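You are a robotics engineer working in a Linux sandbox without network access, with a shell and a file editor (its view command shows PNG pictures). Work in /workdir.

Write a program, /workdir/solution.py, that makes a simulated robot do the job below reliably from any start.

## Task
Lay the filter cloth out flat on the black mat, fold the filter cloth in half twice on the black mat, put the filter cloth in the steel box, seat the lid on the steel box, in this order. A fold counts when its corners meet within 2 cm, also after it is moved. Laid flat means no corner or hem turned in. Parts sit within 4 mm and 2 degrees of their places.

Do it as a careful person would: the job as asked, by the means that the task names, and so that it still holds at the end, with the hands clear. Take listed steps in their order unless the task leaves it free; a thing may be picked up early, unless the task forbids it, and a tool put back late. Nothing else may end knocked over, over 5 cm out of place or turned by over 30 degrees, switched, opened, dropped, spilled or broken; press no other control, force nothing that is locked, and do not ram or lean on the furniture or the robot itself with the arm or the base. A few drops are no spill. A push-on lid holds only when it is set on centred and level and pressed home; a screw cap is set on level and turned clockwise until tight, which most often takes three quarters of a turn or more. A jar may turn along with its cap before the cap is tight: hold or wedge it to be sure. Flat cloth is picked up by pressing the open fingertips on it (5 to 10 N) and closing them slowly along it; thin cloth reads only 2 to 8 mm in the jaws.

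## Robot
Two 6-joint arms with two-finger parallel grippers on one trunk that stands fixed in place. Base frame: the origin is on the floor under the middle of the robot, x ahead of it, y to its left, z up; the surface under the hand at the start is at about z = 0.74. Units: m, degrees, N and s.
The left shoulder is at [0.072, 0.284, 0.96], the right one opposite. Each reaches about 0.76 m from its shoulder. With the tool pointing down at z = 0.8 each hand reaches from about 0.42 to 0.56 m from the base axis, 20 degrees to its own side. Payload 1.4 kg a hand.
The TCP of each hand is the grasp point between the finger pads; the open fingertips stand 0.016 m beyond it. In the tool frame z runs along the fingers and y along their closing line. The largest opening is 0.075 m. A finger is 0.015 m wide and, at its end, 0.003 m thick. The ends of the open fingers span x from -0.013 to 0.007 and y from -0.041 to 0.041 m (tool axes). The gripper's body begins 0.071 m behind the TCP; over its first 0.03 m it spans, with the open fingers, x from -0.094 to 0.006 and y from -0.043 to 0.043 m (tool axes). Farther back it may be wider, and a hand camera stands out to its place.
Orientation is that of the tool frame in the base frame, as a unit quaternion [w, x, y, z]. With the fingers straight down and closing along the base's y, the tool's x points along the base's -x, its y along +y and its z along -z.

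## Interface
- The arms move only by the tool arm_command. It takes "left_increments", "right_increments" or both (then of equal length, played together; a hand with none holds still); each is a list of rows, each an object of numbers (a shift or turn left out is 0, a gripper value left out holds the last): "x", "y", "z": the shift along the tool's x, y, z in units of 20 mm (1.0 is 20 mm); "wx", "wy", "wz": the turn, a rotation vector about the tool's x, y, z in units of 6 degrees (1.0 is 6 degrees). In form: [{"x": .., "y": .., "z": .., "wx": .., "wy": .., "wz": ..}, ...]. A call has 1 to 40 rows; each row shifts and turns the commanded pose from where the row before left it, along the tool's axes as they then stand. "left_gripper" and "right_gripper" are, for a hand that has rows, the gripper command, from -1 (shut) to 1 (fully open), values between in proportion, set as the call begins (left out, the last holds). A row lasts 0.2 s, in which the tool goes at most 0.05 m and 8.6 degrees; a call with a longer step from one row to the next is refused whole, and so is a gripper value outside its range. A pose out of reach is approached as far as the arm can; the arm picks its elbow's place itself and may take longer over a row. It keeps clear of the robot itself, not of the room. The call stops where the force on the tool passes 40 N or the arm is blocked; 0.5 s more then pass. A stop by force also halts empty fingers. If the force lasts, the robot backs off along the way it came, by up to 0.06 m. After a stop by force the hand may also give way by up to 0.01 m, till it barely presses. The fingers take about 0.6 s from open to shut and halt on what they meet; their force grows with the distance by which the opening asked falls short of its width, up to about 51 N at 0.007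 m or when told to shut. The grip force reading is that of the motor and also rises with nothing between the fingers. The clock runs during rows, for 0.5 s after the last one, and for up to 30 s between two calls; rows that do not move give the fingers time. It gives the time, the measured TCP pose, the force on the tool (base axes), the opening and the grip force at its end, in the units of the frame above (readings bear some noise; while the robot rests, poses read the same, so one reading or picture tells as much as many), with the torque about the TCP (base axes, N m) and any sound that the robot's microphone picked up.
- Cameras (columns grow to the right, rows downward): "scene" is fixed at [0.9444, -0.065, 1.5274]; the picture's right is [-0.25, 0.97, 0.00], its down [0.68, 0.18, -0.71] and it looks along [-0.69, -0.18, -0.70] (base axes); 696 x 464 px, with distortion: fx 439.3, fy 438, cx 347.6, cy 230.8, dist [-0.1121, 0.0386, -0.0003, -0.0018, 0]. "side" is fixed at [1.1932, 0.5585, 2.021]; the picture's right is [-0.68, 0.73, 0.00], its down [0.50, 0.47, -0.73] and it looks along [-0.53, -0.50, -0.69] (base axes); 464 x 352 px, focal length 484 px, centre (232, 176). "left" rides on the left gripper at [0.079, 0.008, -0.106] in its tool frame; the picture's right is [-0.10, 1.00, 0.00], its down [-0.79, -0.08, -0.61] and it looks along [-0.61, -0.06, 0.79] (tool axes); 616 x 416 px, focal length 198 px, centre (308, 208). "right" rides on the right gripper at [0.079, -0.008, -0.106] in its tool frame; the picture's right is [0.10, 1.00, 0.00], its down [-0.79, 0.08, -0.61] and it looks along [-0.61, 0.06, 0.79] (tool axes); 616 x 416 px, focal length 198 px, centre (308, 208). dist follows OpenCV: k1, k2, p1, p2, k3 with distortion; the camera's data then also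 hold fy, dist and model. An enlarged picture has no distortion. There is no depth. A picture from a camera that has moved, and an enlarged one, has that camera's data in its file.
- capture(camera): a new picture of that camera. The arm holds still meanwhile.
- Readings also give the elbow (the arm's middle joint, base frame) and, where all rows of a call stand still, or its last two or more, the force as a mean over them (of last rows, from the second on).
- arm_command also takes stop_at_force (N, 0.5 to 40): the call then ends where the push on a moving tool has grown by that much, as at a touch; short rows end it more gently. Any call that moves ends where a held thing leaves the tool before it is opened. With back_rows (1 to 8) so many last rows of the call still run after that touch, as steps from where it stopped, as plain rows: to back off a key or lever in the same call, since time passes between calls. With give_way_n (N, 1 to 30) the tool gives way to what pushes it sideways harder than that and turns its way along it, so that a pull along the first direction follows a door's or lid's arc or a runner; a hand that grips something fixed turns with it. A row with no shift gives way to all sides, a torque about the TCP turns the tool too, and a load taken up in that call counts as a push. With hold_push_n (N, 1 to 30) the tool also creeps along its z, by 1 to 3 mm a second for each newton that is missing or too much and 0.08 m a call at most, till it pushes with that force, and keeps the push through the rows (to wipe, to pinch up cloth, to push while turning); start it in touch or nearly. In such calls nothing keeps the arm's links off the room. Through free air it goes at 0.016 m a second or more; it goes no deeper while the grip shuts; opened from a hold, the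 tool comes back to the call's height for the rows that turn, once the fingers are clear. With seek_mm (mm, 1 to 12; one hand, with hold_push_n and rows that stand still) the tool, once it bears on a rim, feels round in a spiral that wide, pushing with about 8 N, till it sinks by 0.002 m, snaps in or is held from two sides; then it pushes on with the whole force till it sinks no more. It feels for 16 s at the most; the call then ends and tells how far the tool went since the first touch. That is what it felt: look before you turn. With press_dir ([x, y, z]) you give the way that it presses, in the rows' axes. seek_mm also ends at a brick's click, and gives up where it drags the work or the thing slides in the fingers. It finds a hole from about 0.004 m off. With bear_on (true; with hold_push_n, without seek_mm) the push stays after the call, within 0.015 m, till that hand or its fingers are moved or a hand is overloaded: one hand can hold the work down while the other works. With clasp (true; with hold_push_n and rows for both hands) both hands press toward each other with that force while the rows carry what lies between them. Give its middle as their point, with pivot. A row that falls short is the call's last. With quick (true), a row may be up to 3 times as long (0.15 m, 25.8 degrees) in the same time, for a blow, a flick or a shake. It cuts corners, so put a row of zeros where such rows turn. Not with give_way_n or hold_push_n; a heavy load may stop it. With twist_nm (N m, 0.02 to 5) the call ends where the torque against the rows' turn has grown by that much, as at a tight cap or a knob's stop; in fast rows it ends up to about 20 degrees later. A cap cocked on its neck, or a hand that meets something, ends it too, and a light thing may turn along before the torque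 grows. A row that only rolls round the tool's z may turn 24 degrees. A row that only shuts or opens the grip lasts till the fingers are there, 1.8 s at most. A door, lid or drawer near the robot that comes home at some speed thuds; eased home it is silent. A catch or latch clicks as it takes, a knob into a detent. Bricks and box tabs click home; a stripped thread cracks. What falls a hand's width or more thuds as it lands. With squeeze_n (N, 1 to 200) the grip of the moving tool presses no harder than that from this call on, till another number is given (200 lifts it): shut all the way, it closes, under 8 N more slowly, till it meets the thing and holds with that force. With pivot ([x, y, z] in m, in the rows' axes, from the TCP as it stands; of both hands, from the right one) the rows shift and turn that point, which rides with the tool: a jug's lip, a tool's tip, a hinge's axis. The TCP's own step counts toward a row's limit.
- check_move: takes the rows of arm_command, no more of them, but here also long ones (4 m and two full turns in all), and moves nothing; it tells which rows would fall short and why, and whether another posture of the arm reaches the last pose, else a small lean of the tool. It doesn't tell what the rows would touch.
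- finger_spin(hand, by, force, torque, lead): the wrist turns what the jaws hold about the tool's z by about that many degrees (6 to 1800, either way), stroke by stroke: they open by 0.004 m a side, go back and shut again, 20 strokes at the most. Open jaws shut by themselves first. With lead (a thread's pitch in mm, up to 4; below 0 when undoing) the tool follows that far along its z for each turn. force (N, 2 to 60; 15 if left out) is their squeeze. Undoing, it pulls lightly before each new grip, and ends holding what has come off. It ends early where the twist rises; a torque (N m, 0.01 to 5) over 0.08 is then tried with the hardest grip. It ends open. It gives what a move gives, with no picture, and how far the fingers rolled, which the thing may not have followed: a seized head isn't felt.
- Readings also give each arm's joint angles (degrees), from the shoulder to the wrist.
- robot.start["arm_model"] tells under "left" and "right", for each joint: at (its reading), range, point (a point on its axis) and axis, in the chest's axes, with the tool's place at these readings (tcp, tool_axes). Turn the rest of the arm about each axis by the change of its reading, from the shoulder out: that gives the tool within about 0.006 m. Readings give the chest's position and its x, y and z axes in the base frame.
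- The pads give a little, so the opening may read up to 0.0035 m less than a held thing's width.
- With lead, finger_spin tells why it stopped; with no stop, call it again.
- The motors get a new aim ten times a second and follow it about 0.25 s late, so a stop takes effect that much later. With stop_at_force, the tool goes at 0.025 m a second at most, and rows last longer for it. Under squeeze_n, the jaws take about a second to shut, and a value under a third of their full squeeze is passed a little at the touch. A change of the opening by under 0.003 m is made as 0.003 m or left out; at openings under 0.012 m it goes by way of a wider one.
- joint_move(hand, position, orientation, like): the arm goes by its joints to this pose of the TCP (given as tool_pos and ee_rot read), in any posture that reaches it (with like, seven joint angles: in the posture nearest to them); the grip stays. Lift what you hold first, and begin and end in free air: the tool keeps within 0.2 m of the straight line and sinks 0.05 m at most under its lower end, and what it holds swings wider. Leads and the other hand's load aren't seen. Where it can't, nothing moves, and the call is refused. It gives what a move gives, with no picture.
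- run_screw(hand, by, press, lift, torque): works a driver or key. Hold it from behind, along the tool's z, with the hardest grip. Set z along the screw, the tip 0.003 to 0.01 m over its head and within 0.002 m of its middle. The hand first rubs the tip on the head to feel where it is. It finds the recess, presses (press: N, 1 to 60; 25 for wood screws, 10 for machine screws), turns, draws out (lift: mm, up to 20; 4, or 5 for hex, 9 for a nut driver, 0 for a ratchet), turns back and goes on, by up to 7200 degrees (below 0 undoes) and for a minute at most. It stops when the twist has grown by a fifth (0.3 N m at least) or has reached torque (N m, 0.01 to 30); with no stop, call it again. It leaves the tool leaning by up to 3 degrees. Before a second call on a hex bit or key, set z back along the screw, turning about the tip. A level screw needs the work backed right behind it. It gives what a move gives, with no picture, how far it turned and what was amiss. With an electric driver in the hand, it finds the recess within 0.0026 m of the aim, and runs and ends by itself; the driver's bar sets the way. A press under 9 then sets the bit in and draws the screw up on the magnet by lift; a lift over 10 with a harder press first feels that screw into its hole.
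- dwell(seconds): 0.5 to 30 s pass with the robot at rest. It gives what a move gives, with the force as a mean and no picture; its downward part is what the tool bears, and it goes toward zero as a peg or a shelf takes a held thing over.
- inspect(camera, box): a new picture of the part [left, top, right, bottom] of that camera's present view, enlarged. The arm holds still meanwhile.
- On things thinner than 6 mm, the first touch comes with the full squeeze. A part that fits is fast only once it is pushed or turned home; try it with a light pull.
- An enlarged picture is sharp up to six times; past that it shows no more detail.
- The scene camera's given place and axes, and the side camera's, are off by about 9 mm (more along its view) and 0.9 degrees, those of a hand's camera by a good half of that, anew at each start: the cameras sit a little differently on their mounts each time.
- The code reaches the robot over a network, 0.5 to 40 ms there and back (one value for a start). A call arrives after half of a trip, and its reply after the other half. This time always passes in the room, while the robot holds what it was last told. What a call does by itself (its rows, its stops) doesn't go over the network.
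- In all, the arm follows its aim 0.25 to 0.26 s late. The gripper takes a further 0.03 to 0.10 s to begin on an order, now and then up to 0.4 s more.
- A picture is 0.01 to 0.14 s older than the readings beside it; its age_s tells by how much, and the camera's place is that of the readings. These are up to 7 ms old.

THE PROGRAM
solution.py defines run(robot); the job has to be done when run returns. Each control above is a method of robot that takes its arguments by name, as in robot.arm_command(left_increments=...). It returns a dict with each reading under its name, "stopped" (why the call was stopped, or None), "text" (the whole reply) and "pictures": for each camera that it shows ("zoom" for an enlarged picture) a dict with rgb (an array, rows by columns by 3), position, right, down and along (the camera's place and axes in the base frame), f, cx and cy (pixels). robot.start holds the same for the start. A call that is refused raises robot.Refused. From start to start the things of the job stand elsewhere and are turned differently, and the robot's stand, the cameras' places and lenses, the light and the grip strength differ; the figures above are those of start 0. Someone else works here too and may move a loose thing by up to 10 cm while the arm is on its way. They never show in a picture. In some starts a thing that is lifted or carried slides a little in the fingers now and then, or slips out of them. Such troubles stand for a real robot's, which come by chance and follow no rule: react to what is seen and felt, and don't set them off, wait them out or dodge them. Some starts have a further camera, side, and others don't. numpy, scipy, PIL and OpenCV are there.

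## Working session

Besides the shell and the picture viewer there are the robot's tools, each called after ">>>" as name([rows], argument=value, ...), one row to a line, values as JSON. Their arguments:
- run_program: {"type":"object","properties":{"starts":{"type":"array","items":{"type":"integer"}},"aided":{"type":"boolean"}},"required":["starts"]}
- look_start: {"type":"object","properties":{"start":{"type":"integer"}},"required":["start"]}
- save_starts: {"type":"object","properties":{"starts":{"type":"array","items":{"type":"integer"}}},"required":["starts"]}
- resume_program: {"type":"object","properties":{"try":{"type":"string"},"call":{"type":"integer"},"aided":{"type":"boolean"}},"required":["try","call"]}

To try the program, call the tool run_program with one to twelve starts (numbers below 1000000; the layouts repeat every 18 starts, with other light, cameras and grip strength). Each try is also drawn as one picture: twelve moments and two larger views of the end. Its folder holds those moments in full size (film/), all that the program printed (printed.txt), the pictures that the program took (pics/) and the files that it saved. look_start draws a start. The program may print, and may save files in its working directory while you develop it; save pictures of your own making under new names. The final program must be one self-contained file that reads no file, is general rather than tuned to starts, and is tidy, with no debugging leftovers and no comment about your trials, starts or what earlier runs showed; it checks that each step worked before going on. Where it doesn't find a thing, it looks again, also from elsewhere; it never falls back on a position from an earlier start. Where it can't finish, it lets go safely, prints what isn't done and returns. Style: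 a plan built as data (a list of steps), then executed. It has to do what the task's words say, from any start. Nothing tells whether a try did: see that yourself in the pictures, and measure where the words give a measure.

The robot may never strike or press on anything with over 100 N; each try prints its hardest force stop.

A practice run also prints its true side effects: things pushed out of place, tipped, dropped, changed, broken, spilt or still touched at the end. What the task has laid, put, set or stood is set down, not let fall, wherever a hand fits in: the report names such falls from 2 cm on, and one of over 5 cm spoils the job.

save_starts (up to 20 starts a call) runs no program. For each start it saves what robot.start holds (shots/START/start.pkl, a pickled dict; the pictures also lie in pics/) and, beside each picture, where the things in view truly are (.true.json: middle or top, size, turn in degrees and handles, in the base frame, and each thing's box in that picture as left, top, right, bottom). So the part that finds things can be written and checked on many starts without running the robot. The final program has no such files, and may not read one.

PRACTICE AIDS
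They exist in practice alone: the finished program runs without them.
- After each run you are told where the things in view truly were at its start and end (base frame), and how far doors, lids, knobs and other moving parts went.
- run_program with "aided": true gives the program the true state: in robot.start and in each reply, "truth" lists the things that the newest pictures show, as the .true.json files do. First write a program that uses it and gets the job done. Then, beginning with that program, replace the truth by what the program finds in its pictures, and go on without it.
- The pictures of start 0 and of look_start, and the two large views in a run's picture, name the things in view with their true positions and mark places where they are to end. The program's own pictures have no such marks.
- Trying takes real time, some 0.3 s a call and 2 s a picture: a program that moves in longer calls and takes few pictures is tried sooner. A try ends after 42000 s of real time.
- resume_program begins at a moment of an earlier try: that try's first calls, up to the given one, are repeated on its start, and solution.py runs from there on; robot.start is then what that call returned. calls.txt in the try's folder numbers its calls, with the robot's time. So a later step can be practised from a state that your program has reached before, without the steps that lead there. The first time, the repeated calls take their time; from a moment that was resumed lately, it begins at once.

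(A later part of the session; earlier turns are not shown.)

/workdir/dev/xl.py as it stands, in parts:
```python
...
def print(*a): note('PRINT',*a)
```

```bash
cd /workdir && cat src/d_motion.py
```

```text
# ---------------------------------------------------------------- motion

JOINT_SIGNS = {'left': np.array([-1, 1, 1, 1, 1, 1]), 'right': np.array([1, 1, 1, 1, -1, -1])}
JOINT_STIFFNESS = np.array([80., 80, 80, 10, 10, 10])
JOINT_EASE = np.array([1, 1, 1, 0.5, 0.3, 0.3])
OPEN = 0.075
ROW_TIME = 0.2
GRIPPER_BALLS = np.array([[-0.044, 0, -0.12, 0.04], [-0.066, 0, -0.085, 0.045], [-0.022, 0, -0.085, 0.045],
                          [0.04, 0, -0.105, 0.014], [0.085, 0, -0.112, 0.021], [-0.02, 0, -0.045, 0.032],
                          [-0.008, 0, -0.015, 0.02], [-0.003, 0, 0.005, 0.012]])
PLATE = np.array([[-0.09, -0.432, 0.795], [0.161, 0.432, 0.858]])
PLATE_MARGINS = np.array([0.017, 0.015, 0.017, 0.017, 0.034, 0.035, 0.015, 0.016, 0.038, 0.038, 0.048])
ARM_GAP = 0.02


def grip_axes(facing, tilt=0.0, tilt_heading=None):
    """Tool axes with the camera looking along facing, and the fingers tilted toward tilt_heading."""
    toward = facing if tilt_heading is None else tilt_heading
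    return turn(-tilt * np.r_[left_of(direction(toward)), 0]) @ about_z(facing) @ FINGERS_DOWN


def gap_between(balls, others):
    return (norm(balls[:, None, :3] - others[:, :3], axis=2) - balls[:, 3:] - others[:, 3]).min()


def tip_jacobian(q):
    def tip(angles):
        tcp, axes = chain(angles)[3:]
        return tcp + axes @ TCP_TO_TIP
    return np.array([(tip(q + 1e-4 * e) - tip(q)) / 1e-4 for e in np.eye(6)]).T


class Hand:
    """One arm, addressed by the true pose of the point between its fingertips."""

    def __init__(self, name, survey, start, obstacles):
        self.name, self.survey, self.obstacles = name, survey, obstacles
        self.read(start)
        self.aim = self.q.copy()
        self.goal = self.q.copy()
        self.load, self.support, self.burden = np.zeros(6), np.zeros(6), 0.0
        self.opening, self.astray = OPEN, False

    def read(self, reply):
        angles = np.array(reply[self.name + '_joint angles'])[[0, 1, 3, 4, 5, 6]]
        self.q = rad(angles - [0, 0, 0, 0, 90, 0]) * JOINT_SIGNS[self.name]
        self.width = reply[self.name + '_grip_width']
        self.force = self.survey.stand()[1] @ reply[self.name + '_wrist_force']

    @property
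    def foot(self):
        return self.survey.foot_pose(self.name)[0]

    def pose(self, q=None):
        tcp, axes = self.survey.tool_pose(self.name, self.q if q is None else q)
        return tcp + axes @ TCP_TO_TIP, axes

    @property
    def tip(self):
        return self.pose()[0]

    def joints(self, tip, axes):
        return self.survey.joints_for(self.name, tip - axes @ TCP_TO_TIP, axes)

    def crowding(self, q):
        """How far each part of the hand intrudes on the room kept round the robot, the table and the things on it."""
        balls = self.balls(q)[-11:]
        shift, swing = self.survey.stand()
        centres = (balls[:, :3] - shift) @ swing
        gaps = [norm(centres - np.clip(centres, *PLATE), axis=1) - balls[:, 3] - PLATE_MARGINS,
                norm(balls[3:, :2] - self.foot[:2], axis=1) - balls[3:, 3] - 0.07,
                balls[:-3, 2] - balls[:-3, 3] - MAT_Z - 0.015]
        gaps += [thing.gaps(balls[:-2]) - 0.013 for thing in self.obstacles.values()]
        return np.maximum(-np.concatenate(gaps), 0)

    def can_take(self, q, intrusion=0.0):
        return joint_room(q) > rad(2) and self.crowding(q).max() <= intrusion

    def reach(self, tip, axes, guess=None, hinge=None):
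        """Joint angles that put the fingertips there, the axes turned as little as need be, and that about the hinge."""
        def misfit(q):
            place, actual = self.pose(q)
            error = turn_vector(actual @ axes.T)
            error = error if hinge is None else error - 0.7 * (error @ hinge) * hinge
            return np.r_[(place - tip) / 0.0005, error / rad(10), self.crowding(q) / 0.001]

        low, high = JOINT_LOW + rad(2), JOINT_HIGH - rad(2)
        q = self.joints(tip, axes)
        guess = q if guess is None else guess
        if self.can_take(q) and abs(q[5] - guess[5]) < np.pi:
            return q
        return least_squares(misfit, np.clip(guess, low + 0.01, high - 0.01), bounds=(low, high), ftol=1e-3,
                             max_nfev=60).x

    def shifted(self, q, tip):
        """Joint angles near these that bring the fingertips to this place nearby."""
        for _ in range(3):
            slopes = self.survey.foot_pose(self.name)[1] @ tip_jacobian(q) * JOINT_EASE
            step = slopes.T @ np.linalg.solve(slopes @ slopes.T + 1e-4 * np.eye(3), tip - self.pose(q)[0])
            q = np.clip(q + JOINT_EASE * step, JOINT_LOW - rad(2), JOINT_HIGH + rad(2))
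        return q

    def outward(self, xy):
        return heading(np.asarray(xy)[:2] - self.foot[:2])

    def balls(self, q=None):
        """Balls (x, y, z, radius) that cover the arm; the last eight are the hand."""
        q = (self.q if q is None else q) + self.survey.x[self.survey.part[self.name]][:6]
        elbow, joint, wrist, tcp, axes = chain(q)
        motor = wrist + 0.055 * np.cross(about_z(q[0])[:, 1], unit(joint - wrist))
        centres = np.vstack([np.linspace(0 * elbow, elbow, 6), np.linspace(elbow, joint, 6), wrist, motor,
                             tcp + GRIPPER_BALLS[:, :3] @ axes.T])
        foot, lean = self.survey.foot_pose(self.name)
        return np.c_[foot + centres @ lean.T, np.r_[np.full(14, 0.042), GRIPPER_BALLS[:, 3]]]

    def fingers(self, q, opening):
        """Balls that cover the fingers at this opening."""
        tip, axes = self.pose(q)
        return np.array([np.r_[tip + axes @ [x, side * (opening / 2 + y), z], radius] for side in (1, -1)
                         for x, y, z, radius in ((0, 0, -0.006, 0.008), (-0.004, 0.002, -0.024, 0.012),
                                                 (-0.01, 0.004, -0.045, 0.018))])

    def bearing(self, force, q=None):
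        """The joint offsets with which the fingertips exert this force."""
        return tip_jacobian(self.q if q is None else q).T @ (self.survey.stand()[1].T @ force) / JOINT_STIFFNESS

    def aims_along(self, path, load):
        """Joint aims that make the sticking joints follow the path, bear the hand's burden and end with this load."""
        usual = stiction(self.q)
        lead = np.clip(self.aim - self.q - self.load - self.support, -1.8 * usual, 1.8 * usual)
        ways = first_ways = np.sign(lead)
        surplus = np.maximum(np.abs(lead) - usual, -rad(0.15)) * (np.abs(lead) > 0.6 * usual) * (not self.load.any())
        driven, last, aims = np.zeros(6, bool), self.q, []
        for k, q in enumerate(path):
            moves, presses = np.abs(q - last) > rad(0.1), np.abs(load) > 0.5 * usual
            ways = np.where(presses, np.sign(load), np.where(moves, np.sign(q - last), ways))
            driven, last = driven | moves | presses, np.where(moves, q, last)
            kept = (ways == first_ways) * (np.abs(q - self.q) < rad(15)) * ~presses
            lead = lead + driven * np.clip(ways * (stiction(q) + kept * surplus) - lead, -rad(1.6), rad(1.6))
            share = min((k + 1) / max(len(path) - 1, 1), 1)
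            self.support = self.bearing(self.burden * UP, q) if self.burden else np.zeros(6)
            aims.append(q + lead + self.support + self.load + share * (load - self.load))
        return aims


def row_between(before, after):
    """The row that leads from one set of joint angles to another."""
    (tcp, axes), (next_tcp, next_axes) = chain(before)[3:], chain(after)[3:]
    numbers = np.r_[axes.T @ (next_tcp - tcp) / 0.02, turn_vector(axes.T @ next_axes) / rad(6)]
    return dict(zip(('x', 'y', 'z', 'wx', 'wy', 'wz'), numbers.tolist()))


def row_length(before, after):
    """That row's share of the longest step allowed."""
    numbers = list(row_between(before, after).values())
    return max(norm(numbers[:3]) * 0.02 / 0.049, norm(numbers[3:]) * 6 / 8.4)


def short_steps(before, after):
    """The way between two sets of joint angles for each hand, cut into steps that a row can make."""
    parts = int(np.ceil(max(row_length(a, b) for a, b in zip(before, after))))
    if parts <= 1:
        return [after]
    stops = np.linspace(before, after, parts + 1)
    return [step for a, b in zip(stops, stops[1:]) for step in short_steps(a, b)]


def paced(path):
    """The path (steps by hands by joints), slowed where it is fast and eased in and out."""
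    lengths = np.array([max(max(row_length(a, b) for a, b in zip(before, after)), np.abs(after - before).max() / rad(13))
                        for before, after in zip(path, path[1:])])
    gone = np.cumsum(lengths) - lengths / 2
    allowed = np.minimum(np.sqrt(0.04 + np.minimum(0.5 * gone, 0.22 * (lengths.sum() - gone))), 0.86)
    times = np.r_[0, np.cumsum(np.maximum(lengths / allowed, 1))]
    return interp1d(times, path, axis=0)(np.linspace(0, times[-1], int(np.ceil(times[-1] - 0.01)) + 1))


class Rig:
    """Both arms and all cameras."""

    def __init__(self, robot, survey):
        self.robot, self.survey, self.obstacles, self.time = robot, survey, {}, 0.0
        self.left, self.right = self.hands = [Hand(name, survey, robot.start, self.obstacles) for name in HANDS]

    def other(self, hand):
        return self.right if hand is self.left else self.left

    def hidden(self, view):
        """Where the robot may stand between the camera and the table."""
        mask = np.uint8(~view.clear_of_gripper())
        shift, swing = self.survey.stand()
        plate = np.array([[x, y, z] for x in np.linspace(*PLATE[:, 0], 3) for y in np.linspace(*PLATE[:, 1], 9)
                          for z in PLATE[:, 2]]) @ swing.T + shift
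        plate = plate[(plate - view.place) @ view.axes[:, 2] > 0.05]
        if len(plate):
            cv2.fillConvexPoly(mask, cv2.convexHull(np.int32(view.project(plate))), 1)
        for hand in self.hands:
            for ball in hand.balls()[:0 if hand.name == view.camera else None]:
                depth = (ball[:3] - view.place) @ view.axes[:, 2]
                if depth > 0.1:
                    radius = (ball[3] + 0.022) * view.focal[0] * norm(ball[:3] - view.place) / depth ** 2
                    cv2.circle(mask, tuple(int(n) for n in view.project(ball[:3])), int(radius), 1, -1)
        return mask > 0

    def read(self, reply):
        for hand in self.hands:
            hand.read(reply)
        self.time = reply['time_s']
        return reply

    def anchor(self, hand):
        """Make the pose where the hand is its commanded pose, which is unknown after a row fell short."""
        q = hand.q.copy()
        tcp, axes = chain(q)[3:]
        angles = np.degrees(q * JOINT_SIGNS[hand.name]) + [0, 0, 0, 0, 90, 0]
        with suppress(self.robot.Refused):
            self.read(self.robot.joint_move(hand=hand.name, position=(self.survey.foot[hand.name] + tcp).tolist(),
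                                            orientation=np.roll(Rotation.from_matrix(axes).as_quat(), 1).tolist(),
                                            like=np.insert(angles, 2, 0).tolist()))
            hand.aim, hand.astray = q, False
        note('anchor', hand.name, not hand.astray)

    def command(self, steps, **arguments):
        """One call that leads the hands' aims through these steps; its reply, and the number of rows that ran."""
        for hand, aims in steps.items():
            arguments[hand.name + '_increments'] = [row_between(a, b) for a, b in zip([hand.aim] + aims, aims)]
        reply = self.read(self.robot.arm_command(**arguments))
        short = dict(re.findall(r'(\w+) hand out of reach.*?row (\d+)', reply['text'])) if len(steps) == 2 else {}
        count = min([len(aims)] + [int(row) for row in short.values()])
        for hand, aims in steps.items():
            hand.aim, hand.astray = aims[count - 1], hand.astray or hand.name in short
            if reply['stopped']:
                hand.aim, hand.goal, hand.astray = hand.q.copy(), hand.q.copy(), False
                hand.load, hand.support = np.zeros(6), np.zeros(6)
            if hand.astray and hand.tip[2] > MAT_Z + 0.025:
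                self.anchor(hand)
        return reply, count

    def set_jaws(self, openings):
        for hand, opening in openings.items():
            hand.opening = opening
        return {hand.name + '_gripper': float(2 * opening / OPEN - 1) for hand, opening in openings.items()}

    def play(self, paths, openings=None, loads=None, **options):
        """Run joint paths of equal length; False if the robot stopped short of their end."""
        hands, aims = list(paths), []
        path = paced(np.stack([[hand.q] + list(paths[hand]) for hand in hands], 1))
        for k, hand in enumerate(hands):
            load = (loads or {}).get(hand, np.zeros(6))
            aims.append(hand.aims_along(list(path[1:, k]) + [path[-1, k]], load))
            hand.goal, hand.load = path[-1, k], load
        steps = [np.array([hand.aim for hand in hands])]
        for step in np.stack(aims, 1):
            steps += short_steps(steps[-1], step)
        steps, jaws, setbacks = steps[1:], self.set_jaws(openings or {}), 0
        while steps:
            chunk = (short_steps(np.array([hand.aim for hand in hands]), steps[0]) + steps[1:])
            reply, count = self.command({hand: [step[k] for step in chunk[:40]] for k, hand in enumerate(hands)},
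                                        **jaws, **options)
            setbacks += count < len(chunk[:40])
            if reply['stopped'] or 'meet the other arm' in reply['text'] or setbacks > 3:
                return False
            steps, jaws = chunk[count:], {}
        return True

    def skirt(self, before, after, depth=3):
        """The step from one set of joint angles to the next, with more stops where it would cut close by something."""
        middle = {hand: (before[hand] + q) / 2 for hand, q in after.items()}
        cutting = [hand for hand, q in middle.items() if hand.crowding(q).max() > 0.007]
        if not cutting or not depth:
            return [after]
        for hand in cutting:
            place = (hand.pose(before[hand])[0] + hand.pose(after[hand])[0]) / 2
            middle[hand] = hand.reach(place, hand.pose(middle[hand])[1], middle[hand])
        if any(hand.crowding(middle[hand]).max() > 0.007 for hand in cutting):
            return [after]
        return self.skirt(before, middle, depth - 1) + self.skirt(middle, after, depth - 1)

    def trace(self, routes, speed, rows=1, arcs=False):
        """Joint paths that lead the fingertips in step through lists of joint angles, straight or round the shoulder."""
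        steps = [{hand: hand.q for hand in routes}]
        stops = {hand: [(hand.pose(q)[0], q) for q in [hand.q] + route] for hand, route in routes.items()}
        for k in range(len(next(iter(routes.values())))):
            legs = {hand: stop[k] + stop[k + 1] for hand, stop in stops.items()}
            count = max(max(norm(end - tip) / (speed * ROW_TIME), np.abs(end_q - q).max() / rad(12))
                        for tip, q, end, end_q in legs.values())
            for share in np.linspace(0, 1, max(int(np.ceil(count)), rows) + 1)[1:]:
                step = {}
                for hand, (tip, q, end, end_q) in legs.items():
                    place = tip + share * (end - tip)
                    if arcs:
                        radii = norm(np.array([tip, end])[:, :2] - hand.foot[:2], axis=1)
                        place[:2] = hand.foot[:2] + np.interp(share, [0, 1], radii) * direction(hand.outward(place))
                    step[hand] = hand.shifted(q + share * (end_q - q), place)
                    if share < 1 and hand.crowding(step[hand]).max() > 0.003:
                        step[hand] = hand.reach(place, hand.pose(step[hand])[1], step[hand])
                steps += self.skirt(steps[-1], step)
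        return {hand: [step[hand] for step in steps[1:]] for hand in routes}

    def line(self, routes, speed=0.2, rows=1, **extras):
        return self.play(self.trace(routes, speed, rows), **extras)

    def swing(self, goals, **extras):
        """Go to these joint angles by the shortest way."""
        count = int(max(np.abs(q - hand.q).max() / rad(12) for hand, q in goals.items())) + 2
        return self.play({hand: np.linspace(hand.q, q, count)[1:] for hand, q in goals.items()}, **extras)

    def travel(self, goals, **extras):
        """Go through free air to these joint angles, one hand waiting for the other where they would meet."""
        paths = self.trace({hand: [q] for hand, q in goals.items()}, 0.25, arcs=True)
        count = len(next(iter(paths.values())))
        balls = [[hand.balls(q) for q in [hand.q] + paths.get(hand, [hand.q] * count)] for hand in self.hands]

        def steps(wait):
            return np.clip(np.arange(count + abs(wait) + 1)[:, None] - np.maximum([wait, -wait], 0), 0, count)

        def gap(wait):
            return min(gap_between(balls[0][i], balls[1][j]) for i, j in steps(wait))

        wait = max((0, -count // 2, count // 2, -count, count), key=lambda wait: min(gap(wait), ARM_GAP))
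        return self.play({hand: [([hand.q] + paths[hand])[k] for k in ks[1:]]
                          for hand, ks in zip(self.hands, steps(wait).T) if hand in goals}, **extras)

    def settle(self, hands, within=0.003, tries=2):
        """Nudge the joints until the fingertips rest where they were last sent."""
        for _ in range(tries):
            astray = [hand for hand in hands if norm(hand.tip - hand.pose(hand.goal)[0]) > within]
            if astray:
                self.play({hand: [hand.goal] for hand in astray})

    def grip(self, openings, rows=2, **options):
        """Set the fingers' openings while the arms keep their aim."""
        self.command({hand: [hand.aim] * rows for hand in openings}, **self.set_jaws(openings), **options)

    def rest(self, seconds):
        self.read(self.robot.dwell(seconds=seconds))

    def look(self, camera):
        """A new picture; that of a hand camera is fitted to the mat."""
        for pause in (0, 1.0):
            if pause:
                self.rest(pause)
            view = self.survey.view(camera, self.robot.capture(camera=camera)['pictures'][camera])
            view.registered = camera not in HANDS or self.survey.register(view)
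            if view.registered:
                break
        view.hidden = self.hidden(view)
        return view

    def glance(self, hand):
        """A new picture of a hand's camera, placed by the arm's readings alone."""
        return self.survey.view(hand.name, self.robot.capture(camera=hand.name)['pictures'][hand.name])

    def zoom(self, view, points, margin=0.0):
        """An enlarged picture, from where the view was taken, of the part round these points."""
        spots = np.array([point + margin * np.array([x, y, 0]) for point in points for x in (-1, 1) for y in (-1, 1)])
        pixels, size = view.project(spots), np.array(view.rgb.shape[1::-1])
        span = size * np.clip((np.ptp(pixels, axis=0) / size).max(), 1 / 6, 1)
        corner = np.clip((pixels.min(0) + pixels.max(0) - span) / 2, 0, size - span)
        box = [int(n) for n in np.r_[corner, corner + span]]
        close = self.survey.view(view.camera, self.robot.inspect(camera=view.camera, box=box)['pictures']['zoom'])
        close.place, close.axes = view.place, view.axes
        close.hidden = self.hidden(close)
        return close

    def fixed_views(self, points, margin=0.0):
        """Enlarged pictures of these points from the cameras that stand in the room."""
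        return [self.zoom(self.survey.view(*start), points, margin) for start in self.survey.fixed.items()]

    def close_views(self, hands, points, margin):
        """Enlarged pictures of these points from the cameras in the room and those of these hands."""
        return self.fixed_views(points, margin) + [self.zoom(self.look(hand.name), points, margin) for hand in hands]
```

```bash
cd /workdir && cat src/i_box.py src/y_job.py src/z_run.py src/e_setup.py dev/xl.py dev/xc.py dev/x16.py dev/x13.py
```

```text
# ---------------------------------------------------------------- into the box

BOX_TRAILING = ((0.145, 0.172, 0), (0.115, 0.15, 5), (0.065, 0.112, 15), (0.02, 0.065, 25), (0.003, 0.03, 25), (0, 0.018, 20))


def box_cloth(job):
    """Take the folded cloth by the ends of its fold, and trail it into the box."""
    rig, box, line = job.rig, job.box, job.line
    way = direction(np.pi + box.yaw)
    if VARIANT['regrip'] == 1:
        poses = {hand: hand.pose(q) for hand, q in job.held.items()}
        rig.travel({hand: hand.reach(tip - 0.05 * axes[:, 2] + 0.02 * UP, axes, job.held[hand]) for hand, (tip, axes) in poses.items()}, openings=dict.fromkeys(rig.hands, 0.03))
        rig.line({hand: [hand.reach(tip - back * axes[:, 2] - 0.004 * UP, axes, job.held[hand]) for back in (0.02, -0.003)] for hand, (tip, axes) in poses.items()}, speed=0.06)
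        rig.settle(rig.hands)
        stage('regrip', line.grips)
        rig.grip(dict.fromkeys(rig.hands, 0.0), rows=7, squeeze_n=30)
        stage('held', line.grips)
    elif VARIANT['regrip'] == 2:
        points = job.cloth.points
        back = np.percentile(points @ way, 90) - 0.009
        middle = job.cloth.middle + (back - job.cloth.middle @ way) * way
        ends = [End(job.cloth.crossing(middle - 0.08 * inward, inward), inward) for inward in (left_of(way), -left_of(way))]
        line = take_line(rig, ends, 4, Scoop)
    if VARIANT['regrip'] < 2:
        line.middle = (rig.left.tip + rig.right.tip)[:2] / 2
        line.span -= 0.004
    end = box.middle + 0.075 * way
    line.hang(rig, end - BOX_TRAILING[0][0] * way, 0.235, way)
    line.trail(rig, end, way, BOX_TRAILING)
    let_go(rig, rig.hands, 0.016)
    rig.line({hand: [upright(hand, np.r_[hand.tip[:2], MAT_Z + 0.13])] for hand in rig.hands})


def boxed(job):
    """Whether the cloth shows in the box's opening, and nowhere outside it."""
    grid = Grid(job.box.middle - 0.2, job.box.middle + 0.2, 0.002)
    beyond = job.box.outside(grid.xy)
    shown = [grid.draw(view, cloth_pixels(view) & ~view.hidden, MAT_Z + BOX_RIM) > 0.5 for view in job.views]
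    inside, outside = ([(cloth & part).sum() * grid.step ** 2 for cloth in shown] for part in (beyond < 0, beyond > 0.005))
    note('boxed', np.array(inside) * 10, np.array(outside) * 10)
    return max(inside) > 0.008 and sorted(outside)[-2] < 0.0004


# ---------------------------------------------------------------- the job

TIME_LIMIT = 1800
MAT_FOCUS, STEEL_FOCUS = np.array([-0.02, 0.04]), np.array([0.05, -0.3])
VANTAGES = np.array([[0.0, -0.12], [0.05, -0.3], [0.2, -0.2], [-0.1, -0.35]])


class Job:
    """The robot, and the things as they were last seen."""

    def __init__(self, rig):
        self.rig, self.site, self.tries = rig, choose_site(rig), Counter()
        self.cloth = self.box = self.lid = self.carried = self.line = None
        self.views, self.shunned, self.lays, self.misses = [], [], 0, 0

    def track(self, views):
        """Follow the lid and the box in these views, search for them where they have moved, and keep clear of them."""
        lid, box = self.lid, self.box
        self.lid = lid = lid and lid.half and fit_lid(views, lid) or find_lid(views) or lid
        if lid and lid.height < BOX_RIM:
            self.box = box = box and fit_box(hide(views, lid), box) or find_box(views, lid) or box
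        if lid and box:
            self.rig.obstacles.update(box=Square(box.middle, box.yaw, BOX_HALF + 0.0015, BOX_RIM),
                                      lid=Square(lid.middle, lid.yaw, LID_HALF, lid.height),
                                      knob=Square(lid.middle, 0.0, KNOB_RADIUS, lid.height + KNOB_TOP))
            stage_things(self)

    def look(self, focus):
        """Stand back, and see the things with all cameras, closely round the focus."""
        rig = self.rig
        rig.travel({hand: watch_pose(hand, focus) for hand in rig.hands})
        hands = [rig.look(hand.name) for hand in rig.hands]
        steel = rig.fixed_views([at(STEEL_FOCUS)], 0.28)
        self.views = hands + (steel if focus is STEEL_FOCUS else rig.fixed_views([at(focus)], 0.25))
        self.cloth = cloth_outline(self.views)
        stage(f'area {self.cloth.area:.4f}')
        self.track(steel + hands)


def steel_found(job):
    return job.box is not None and job.lid is not None


def find_steel(job):
    """Look closely for the box and the lid, each time from elsewhere."""
    rig, place = job.rig, VANTAGES[job.tries[find_steel] % len(VANTAGES)]
    rig.travel({hand: watch_pose(hand, place) for hand in rig.hands})
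    job.track(rig.close_views(rig.hands, [at(STEEL_FOCUS)], 0.28))


Step = namedtuple('Step', 'name act check focus tries fall_back')
PLAN = (
    Step('find the box and the lid', find_steel, steel_found, np.array([-0.06, 0.2]), 5, 0),
    Step('make room for the cloth', park_lid, lid_aside, np.array([-0.06, 0.2]), 4, 0),
    Step('lay the cloth out flat', spread_cloth, lies_flat, MAT_FOCUS, 30, 0),
    Step('fold the cloth in half', fold_once, folded_once, MAT_FOCUS, 8, 1),
    Step('fold the cloth in half again', fold_again, folded_twice, MAT_FOCUS, 6, 2),
    Step('put the cloth in the box', box_cloth, boxed, STEEL_FOCUS, 5, 3),
    Step('seat the lid on the box', seat_lid, seated, STEEL_FOCUS, 8, 0),
)


def free_hands(job):
    """Set down whatever the hands still hold."""
    rig, carried, job.carried = job.rig, job.carried, None
    if carried and carried.hand.opening == 0 and carried.held():
        with suppress(Failed):
            carried.set_down(rig, parking_place(job))
    if carried and carried.hand.opening == 0:
        leave_knob(rig)
    put_down(rig)


def execute(job, plan):
    """Try each step until its check holds, going back where earlier work has come undone; the steps left."""
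    done = 0
    while done < len(plan):
        step = plan[done]
        if step.check(job):
            done += 1
        elif step.fall_back and not plan[done - 1].check(job):
            done -= step.fall_back
        elif job.tries[step.act] >= step.tries or job.rig.time > TIME_LIMIT:
            break
        else:
            job.tries[step.act] += 1
            note('####', step.name, job.tries[step.act])
            try:
                step.act(job)
            except (Failed, job.rig.robot.Refused) as trouble:
                print(f'{step.name}: {trouble}')
            free_hands(job)
            job.look(step.focus)
    return plan[done:]


def run(robot):
    left = PLAN
    try:
        rig = Rig(robot, start_survey(robot))
        learn_arms(rig)
        left = execute(Job(rig), PLAN)
    except (Failed, robot.Refused) as trouble:
        print(trouble)
    print('Not done: ' + '; '.join(step.name for step in left) if left else 'Done.')


# ---------------------------------------------------------------- getting ready

def start_survey(robot):
    """Find the mat and fit the fixed cameras to it."""
    pictures = dict(robot.start['pictures'])
    fixed = [name for name in ('scene', 'side') if name in pictures]
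    for camera in fixed * 3:
        view = View(camera, pictures[camera])
        mat = find_mat(view)
        if mat is not None:
            break
        pictures[camera] = robot.capture(camera=camera)['pictures'][camera]
    else:
        raise Failed('the mat is not in view')
    survey = Survey(robot.start, *mat)
    survey.white[camera] = view.white
    for camera in fixed:
        view = survey.view(camera, pictures[camera])
        measure_white(view)
        survey.register(view)
        measure_white(view)
        survey.white[camera] = view.white
        survey.fixed[camera] = pictures[camera]
    return survey


def survey_poses(hand):
    """Poses high over the table from which the hand's camera sees the sides of the mat."""
    middle = hand.outward((0, 0))
    inward = -1 if hand.name == 'left' else 1
    poses = []
    for swing, reach, height, tilt, roll in ((-18, 0.33, 0.27, 8, 25), (-12, 0.42, 0.20, 12, -20),
                                             (-25, 0.47, 0.16, 20, 60), (-22, 0.40, 0.25, 42, 0)):
        way = middle + inward * rad(swing)
        poses.append(hand.reach(at(hand.foot[:2] + reach * direction(way), height),
                                grip_axes(way + inward * rad(roll), rad(tilt), way)))
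    return poses


def learn_arms(rig):
    """Show each hand's camera the mat from several poses."""
    views = {hand: [] for hand in rig.hands}
    for poses in zip(*[survey_poses(hand) for hand in rig.hands]):
        rig.swing(dict(zip(rig.hands, poses)))
        for hand in rig.hands:
            view = rig.look(hand.name)
            if view.registered and measure_white(view):
                rig.survey.white[hand.name] = view.white
            views[hand].append(view)
    for hand in rig.hands:
        rig.survey.register_fingers(hand.name, views[hand])
LIDS=np.array([[0.263, -0.644], [0.659, -0.388], [0.683, -0.403], [0.705, -0.352], [0.706, -0.343], [0.647, -0.348], [0.618, -0.231], [0.623, -0.29], [0.678, -0.251], [0.73, -0.211], [0.639, -0.254], [0.581, -0.254], [0.667, -0.355], [0.643, -0.302], [0.608, -0.395], [0.644, -0.39], [0.686, -0.363], [0.642, -0.254]])
def layout(spy):
    t=spy.thing('steel lid'); return int(norm(LIDS-t['centre'][:2],axis=1).argmin())
def last_truth(spy,name):
    return next((t for e in spy.log[::-1] for t in e['reply'].get('truth') or [] if t['name']==name),None) or next(t for t in spy.start['truth'] if t['name']==name)
def true_square(spy,name,half=.103,height=.048):
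    t=last_truth(spy,name); return Square(to_mat(spy,t['centre']),rad(t['yaw']-spy.mat['yaw']),half,height)
VARIANT=dict(wide=.03,long=.035,fill=.8,first='pinch',regrip=1)
def fresh_truth(name):
    spy=SPY[0]
    for cam in (None,'scene','left','right'):
        if cam: spy.capture(camera=cam)
        for e in spy.log[::-1]:
            if e['name'] not in('capture','inspect'): break
            t=next((t for t in e['reply'].get('truth') or [] if t['name']==name),None)
            if t: return t
    return last_truth(spy,name)
def dq(s,T): return 'None' if s is None else f'{((s.middle-T.middle)*1e3).round(1)} {np.degrees(wrap(s.yaw-T.yaw,np.pi/2)):.1f}d z{(s.height-T.height)*1e3:.1f} sl{np.degrees(s.slope).round(1)}'
def true_lid():
    spy=SPY[0]; t=fresh_truth('steel lid'); s=Square(to_mat(spy,t['centre']),rad(t['yaw']-spy.mat['yaw']),.105,t['centre'][2]-.801+.0515); s.t=t; return s
def stage_lid(tag,a,b=None,aim=None):
    spy=SPY[0]
    if not spy.truth: return note('  ',tag,a.middle,None if b is None else dq(b,a))
    T=true_lid(); B=true_square(spy,'steel box'); B.height=.0515
    note('  ',tag,'| true-box',dq(T,B).split(' sl')[0],'tilt',T.t['tilt'],'| thought',dq(a,T),*(['| aim',aim-B.middle,'box',B.middle] if aim is not None else ['| seen',dq(b,T)]))
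def stage_box(tag,b):
    if SPY[0].truth: note('  ',tag,dq(b,true_square(SPY[0],'steel box')))
    else: note('  ',tag,b and b.middle)
def stage_things(job):
    spy=SPY[0]
    if not spy.truth: return note('   things',job.lid.middle,job.lid.height,job.box.middle)
    L=true_lid(); B=true_square(spy,'steel box')
    if max(norm(job.lid.middle-L.middle),norm(job.box.middle-B.middle),abs(job.lid.height-L.height))>.003 or not job.lid.half: note('   THINGS lid',dq(job.lid,L),job.lid.half,'box',dq(job.box,B))
def print(*a): note('PRINT',*a)
def flat_truth(job):
    t=fresh_truth('filter cloth'); C=to_mat(SPY[0],t['own_corners']); D=np.sort([norm(C[i]-C[j]) for i in range(4) for j in range(i)])
    note('flaw',float(flaw(job.cloth,job.site)))
    return t['lies_open']>=.97 and D[0]>.3 and job.cloth.quad(job.site.ahead) is not None
def attempt(job,name,act,focus,look=True):
    note('####',name,1); ok=True
    try: act(job)
    except (Failed,job.rig.robot.Refused) as e: print(f'{name}: {e}'); ok=False
    if look or not ok: free_hands(job); job.look(focus)
    return ok
def corners_now():
    return to_mat(SPY[0],fresh_truth('filter cloth')['own_corners'])-[0,0,MAT_Z]
def snap(rig,tag,point,margin=.12,hands=()):
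    n=SPY[0].n+1; rig.fixed_views([point],margin)
    for h in hands: rig.glance(h)
    C=corners_now(); note('  snap',tag,f'pic{n}',C,'D',np.sort([norm(C[i]-C[j]) for i in range(4) for j in range(i)]),'tips',*[h.tip-[0,0,MAT_Z] for h in rig.hands],'w',[round(h.width*1e4) for h in rig.hands])
def resumed_job(spy,rig,focus=MAT_FOCUS):
    job=Job(rig); job.box=true_square(spy,'steel box',BOX_HALF,BOX_RIM); job.lid=true_lid(); job.lid.half=LID_HALF; job.lid.height=max(job.lid.height,.008)
    hands=[rig.look(h.name) for h in rig.hands]; steel=rig.fixed_views([at(STEEL_FOCUS)],0.28)
    job.views=hands+rig.fixed_views([at(focus)],.25); job.cloth=cloth_outline(job.views); job.track(steel+hands)
    return job
class Clamp:
    layers=2
    def __init__(s,hand,xy,along,tilt,roll=np.eye(3)):
        s.hand,s.pinch,s.bisector,s.tilt=hand,xy,along,tilt; s.axes=roll@grip_axes(heading(along),tilt)
        s.q=hand.reach(at(xy,.02),s.axes)
    def leaning(s,shut): return s.axes
    def pose(s,height,back=0.0): return s.hand.reach(at(s.pinch,height)-back*s.axes[:,2],s.axes,s.q)
class WidePinch(LinePinch):
    press=8.0
    def place(s): s.middle=s.pinch=s.xy+.02*s.bisector; s.lean,s.opening=0.0,.04
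F2_TRAIL=((.2,.15,5),(.16,.125,12),(.11,.095,22),(.06,.055,32),(.025,.028,38),(0,.016,40))
def fold2(job):
    rig,site=job.rig,job.site; L,R=rig.hands
    ends=line_ends(job,direction(rad(-110)),2)
    s=min(scoop_options(L,ends[0],2,(0,),(0,),LineScoop),key=lambda s:abs(wrap(s.facing)))
    t=min(scoop_options(R,ends[1],2,(20,),(90,),WidePinch),key=lambda s:abs(wrap(s.facing-rad(57))))
    grips=take(rig,[s,t],.015)
    if not grips: raise Failed('not taken')
    s,t=grips; b=s.bisector
    rig.line({L:[s.pose(.07,s.pinch-.006*b,1)],R:[t.pose(.065,t.pinch+.006*b,1)]},speed=.1)
    snap(rig,'tent',at((s.pinch+t.pinch)/2,.03))
    rig.line({L:[s.pose(.04,s.pinch-.006*b,1)],R:[t.pose(.04,t.pinch+.006*b,1)]},speed=.1)
    rig.grip({L:.022},rows=3); rig.line({L:[s.pose(.075,s.pinch-.012*b,1),s.pose(.1,s.pinch-.03*b,1)]},speed=.1)
    c=Clamp(L,s.xy+.036*b,b,rad(22))
    rig.swing({L:c.pose(.03,.07)},openings={L:.055})
    snap(rig,'ridge',at((s.pinch+t.pinch)/2,.02),.1,[L])
    rig.line({L:[c.pose(.016)]},speed=.08); rig.settle([L],.002)
    snap(rig,'astride',L.tip,.06,[L])
    rig.grip({L:0.0},rows=12,squeeze_n=30)
    c.pinch,t.pinch=L.tip[:2],R.tip[:2]
    snap(rig,'clamped',L.tip,.06,[L])
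    job.line=line=Line([c,t]); way=-site.ahead; end=site.xy(-.13,-.02)
    line.hang(rig,end-.23*way,.178,way); line.trail(rig,end,way,F2_TRAIL)
    let_go(rig,rig.hands)
def experiment(spy,rig,resumed):
    job=resumed_job(spy,rig)
    attempt(job,'fold the cloth in half again',fold2,MAT_FOCUS)
def flat_truth(job):
    t=fresh_truth('filter cloth'); C=to_mat(SPY[0],t['own_corners']); D=np.sort([norm(C[i]-C[j]) for i in range(4) for j in range(i)])
    note('flaw',float(flaw(job.cloth,job.site)))
    return t['lies_open']>=.97 and D[0]>.3 and job.cloth.quad(job.site.ahead) is not None
def attempt(job,name,act,focus,look=True):
    note('####',name,1); ok=True
    try: act(job)
    except (Failed,job.rig.robot.Refused) as e: print(f'{name}: {e}'); ok=False
    if look or not ok: free_hands(job); job.look(focus)
    return ok
def experiment(spy,rig,resumed):
    global TIME_LIMIT
    TIME_LIMIT=215
    n=layout(spy); k=[1,2,4,5,7,8,10,12,13,14,15,17,3,6,9,11,16,0].index(n)
    VARIANT.update(first=('scoop','pinch')[k%2],regrip=(1,1,0,2,1,0)[k//2%6]); note(n,VARIANT)
    learn_arms(rig); job=Job(rig)
    if execute(job,PLAN[:2]+(PLAN[2]._replace(check=flat_truth),)): return
    if not attempt(job,'fold the cloth in half',fold_once,MAT_FOCUS): return
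    note('folded_once',folded_once(job))
    if not attempt(job,'fold the cloth in half again',fold_again,MAT_FOCUS,VARIANT['regrip']): return
    if VARIANT['regrip']: note('folded_twice',folded_twice(job))
    attempt(job,'put the cloth in the box',box_cloth,STEEL_FOCUS); note('boxed',boxed(job))
```

```bash
cd /workdir && cat dev/an40.py && python3 dev/an40.py 2>&1 | head -120; python3 -c "
import json,glob
f=sorted(glob.glob('shots/1/pics/*scene.true.json'))[0]
d=json.load(open(f)); print([t for t in (d if isinstance(d,list) else d.get('things',d)) if 'cloth' in str(t.get('name',''))] if not isinstance(d,dict) else d)"
```

```text
import re,glob,numpy as np
for run in sorted(glob.glob('/workdir/runs/02[014]_*')):
    L=open(run+'/notes.txt').read().split('####')
    out=[]
    for blk in L:
        if not blk.startswith(' lay'): continue
        m=re.search(r'== area [\d.]+ open ([\d.]+) top [\d.]+ (\[\[.*?\]\])',blk)
        if not m: continue
        C=np.array(eval(m.group(2))); o=float(m.group(1))
        t=re.search(r'taut ([\d.]+) flips \[(.*?)\]',blk)
        kind='H' if t else 'T'
        fl=''.join('F' if 'True' in x else 'n' for x in t.group(2).split(',')) if t else ''
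        # near corners first
        k=np.argsort(C[:,0]); 
        S=[int(np.linalg.norm(C[i,:2]-C[(i+1)%4,:2])) for i in range(4)]
        out.append(f"{kind}{fl}{o*100:.0f} z{C[k[:2],2].tolist()}{C[k[2:],2].tolist()}"+(f" s{S}" if o>.9 else ''))
    print(run[-11:].lstrip('/s'),' | '.join(out).replace(', ',','))
020_start1 T38 z[16,1][16,1] | Hnn92 z[24,5][1,6] s[318,298,293,325] | HFF99 z[3,9][11,1] s[311,309,313,310] | Hnn99 z[8,9][1,11] s[312,311,321,317] | HFF100 z[5,12][2,1] s[317,309,318,321] | HFF100 z[3,7][7,1] s[317,314,315,314] | HFF99 z[4,9][5,1] s[323,311,318,321]
020_start10 T37 z[1,0][7,1] | Hnn54 z[21,1][18,6] | Hnn68 z[10,19][1,14] | Hnn77 z[1,6][-1,16] | T33 z[29,30][13,1] | T35 z[20,26][12,1] | T35 z[20,26][12,1] | T36 z[12,25][12,1] | HFn73 z[12,1][12,8] | T73 z[12,1][12,8] | Hnn98 z[1,6][13,9] s[317,312,310,317]
020_start12 T42 z[12,1][1,1] | Hnn80 z[1,1][-1,9] | HFF94 z[1,5][1,19] s[311,289,269,269] | HFF99 z[1,2][3,4] s[328,323,314,323]
020_start13 T33 z[4,3][2,7] | Hnn44 z[33,19][4,1] | Hnn49 z[5,18][7,1] | HFF81 z[3,1][1,15] | T56 z[16,3][1,1] | Hnn71 z[1,1][1,12] | HFF98 z[1,6][17,5] s[320,292,313,309] | Hnn98 z[1,4][17,6] s[317,308,310,313]
020_start14 T46 z[7,3][1,2] | HFn65 z[6,2][2,1] | HFF98 z[2,11][8,1] s[311,312,323,312] | HFF100 z[1,7][7,3] s[310,315,317,313] | HFF99 z[9,3][2,1] s[311,313,318,319] | HFF98 z[1,7][8,7] s[315,315,313,312]
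020_start17 T42 z[24,14][20,3] | T35 z[17,1][1,1] | Hnn59 z[7,1][8,1] | HFF99 z[1,1][1,1] s[321,321,311,302] | Hnn99 z[2,1][1,1] s[318,310,319,304] | T98 z[2,1][1,1] s[317,315,305,301] | Hnn99 z[2,1][1,1] s[313,312,321,308]
020_start2 T33 z[1,1][7,1] | HFn71 z[2,3][8,1] | HFF100 z[1,4][1,1] s[322,323,321,318] | T21 z[4,11][25,1] | T25 z[1,5][9,2] | T20 z[18,3][8,5] | T23 z[4,14][24,5] | T43 z[20,2][3,9] | Hnn70 z[10,7][1,1]
020_start3 
020_start4 T45 z[21,1][1,1] | HnF37 z[16,6][6,5] | HFn82 z[10,3][1,18] | HFF100 z[13,1][1,1] s[319,325,328,316] | T26 z[21,13][1,10] | T27 z[-1,2][8,9] | HFF60 z[18,1][9,9]
020_start5 T47 z[9,4][1,4] | HFn67 z[1,1][1,2] | HFF98 z[9,8][1,1] s[320,306,318,318] | T93 z[9,8][2,1] s[269,307,310,310] | Hnn99 z[3,1][1,2] s[317,317,320,312] | T98 z[3,1][1,1] s[305,318,315,309] | Hnn99 z[3,1][1,1] s[319,316,315,316]
020_start7 T30 z[0,1][1,2] | HFn60 z[8,30][1,1] | HFF80 z[8,8][21,6] | Hnn81 z[10,3][17,5] | T41 z[9,1][1,11] | Hnn50 z[8,24][2,6] | HFF98 z[1,4][15,2] s[308,303,313,323] | HFF51 z[10,21][12,2] | T33 z[-1,1][1,1] | Hnn57 z[1,-1][5,1] | HFF97 z[8,13][1,1] s[307,290,304,316]
020_start8 T45 z[22,1][1,1] | Hnn87 z[3,1][2,18] | Hnn87 z[2,1][1,18] | HFF98 z[1,1][1,5] s[317,322,325,311] | T24 z[10,1][1,1] | T26 z[2,25][6,5] | T27 z[3,14][10,1] | T38 z[11,1][5,13] | Hnn79 z[1,22][11,12] | HFF98 z[1,2][1,14] s[313,313,319,313]
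021_start1 T38 z[21,1][1,32] | HFn68 z[5,1][6,1] | HFF99 z[1,11][1,1] s[322,308,311,307]
021_start10 T41 z[13,11][1,6] | Hnn53 z[4,1][9,4] | HFF98 z[1,13][3,6] s[298,325,319,321] | T98 z[1,13][3,6] s[298,325,319,321] | Hnn92 z[13,1][3,6] s[290,299,323,305] | T92 z[13,1][3,6] s[290,299,323,305] | T39 z[11,1][1,9]
021_start12 T38 z[34,2][21,1] | HFF79 z[-1,0][1,3] | Hnn100 z[1,1][4,13] s[317,314,320,325]
021_start13 T42 z[1,1][1,1] | Hnn76 z[1,1][-1,2] | HFF98 z[2,16][1,7] s[300,305,314,318]
021_start14 T44 z[16,1][13,1] | Hnn54 z[5,1][2,26] | HFF98 z[5,10][-1,1] s[310,308,314,319]
021_start15 T36 z[1,21][1,1] | HFF48 z[1,5][4,3] | HFF98 z[1,1][3,9] s[324,321,318,322]
021_start17 T33 z[1,18][2,9] | Hnn55 z[1,6][5,1] | HFF99 z[1,8][2,1] s[313,314,323,324]
021_start2 T35 z[-1,1][1,7] | HFn60 z[17,1][1,1] | HFF99 z[9,10][6,9] s[309,312,321,318]
021_start4 T34 z[14,1][1,1] | Hnn51 z[3,1][3,11] | HFF100 z[-1,1][1,1] s[319,324,319,321]
021_start5 T42 z[15,1][1,10] | HFn80 z[1,7][-1,10] | HFF97 z[14,9][13,1] s[306,300,316,314]
021_start7 T54 z[6,4][1,1] | Hnn67 z[11,1][1,3] | HFF99 z[4,2][1,2] s[316,322,317,324]
021_start8 T41 z[20,8][1,1] | Hnn53 z[2,1][3,5] | HFF99 z[8,9][18,1] s[311,313,313,312] | Hnn100 z[11,3][0,18] s[312,319,317,315] | Hnn100 z[6,5][0,18] s[315,322,317,315]
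024_start1 T29 z[28,0][11,3] | T35 z[24,25][19,4] | T38 z[2,6][2,1] | HFn39 z[23,1][1,13] | HFF90 z[11,29][1,1]
024_start10 T33 z[21,1][13,1] | Hnn35 z[17,1][16,1] | HFF70 z[12,6][12,11] | HFF100 z[1,1][7,4] s[327,317,319,322]
024_start12 T43 z[-1,10][2,5] | HFF48 z[11,10][1,1] | HnF95 z[12,7][1,5] s[314,315,299,315] | HFF100 z[9,1][1,9] s[311,312,314,317]
024_start13 T31 z[1,7][2,1] | Hnn77 z[9,1][-1,4] | HFF97 z[1,14][1,1] s[308,325,311,316]
024_start14 T41 z[23,1][1,1] | HFn67 z[1,1][11,4] | T67 z[1,1][9,1] | Hnn91 z[1,1][-1,1] s[304,305,234,306]
024_start15 T38 z[17,10][1,1] | HFF68 z[3,6][12,1] | HFF99 z[1,17][5,1] s[324,317,315,312]
024_start17 T38 z[1,13][5,6] | HnF35 z[7,1][1,3] | HnF31 z[1,7][2,3] | HFF52 z[-1,8][2,3] | T37 z[13,1][1,2]
024_start2 T34 z[-1,2][1,4] | HFn55 z[8,9][2,5] | HFF52 z[-1,1][1,1] | Hnn98 z[1,1][2,8] s[321,317,314,319]
024_start4 T34 z[16,1][1,1] | HFF97 z[24,18][1,7] s[321,311,282,311] | Hnn98 z[9,10][1,7] s[310,319,317,323]
024_start5 T36 z[13,3][1,2] | Hnn51 z[10,1][8,10] | Hnn51 z[9,12][1,12] | Hnn52 z[7,13][1,12] | T34 z[8,1][5,9]
024_start7 T37 z[6,1][1,1] | Hnn78 z[1,4][1,23] | Hnn86 z[2,1][1,23] | HFF97 z[1,1][11,1] s[320,321,310,317]
024_start8 T41 z[17,18][1,4] | Hnn49 z[-1,9][15,5] | HFF96 z[5,1][9,5] s[315,317,323,318] | HFF99 z[1,2][1,3] s[320,322,322,320]
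{'time_s': 0.0, 'things': [{'name': 'filter cloth', 'centre': [0.336, 0.196, 0.759], 'corners': [[0.354, 0.059, 0.743], [0.436, 0.235, 0.744], [0.277, 0.264, 0.764], [0.212, 0.218, 0.752]], 'top_z': 0.804, 'own_corners': [[0.384, 0.274, 0.742], [0.355, 0.116, 0.743], [0.354, 0.059, 0.743], [0.232, 0.208, 0.741]], 'lies_open': 0.28, 'box': [292, 297, 400, 366]}, {'name': 'black mat', 'top': [0.43, -0.07, 0.742], 'size': [0.4, 0.43], 'yaw': -90.0}, {'name': 'cloth box', 'top': [0.33, -0.387, 0.744], 'size': [0.2, 0.2], 'yaw': -90.0}, {'name': 'steel lid', 'centre': [0.659, -0.388, 0.757], 'size': [0.21, 0.21, 0.034], 'yaw': -176.0, 'tilt': 0, 'foot_top_z': [0.74, 0.774], 'box': [261, 169, 348, 209]}, {'name': 'steel box', 'centre': [0.33, -0.387, 0.765], 'size': [0.206, 0.206, 0.05], 'yaw': -90.0, 'tilt': 0, 'foot_top_z': [0.74, 0.79], 'box': [367, 176, 449, 232]}]}
```

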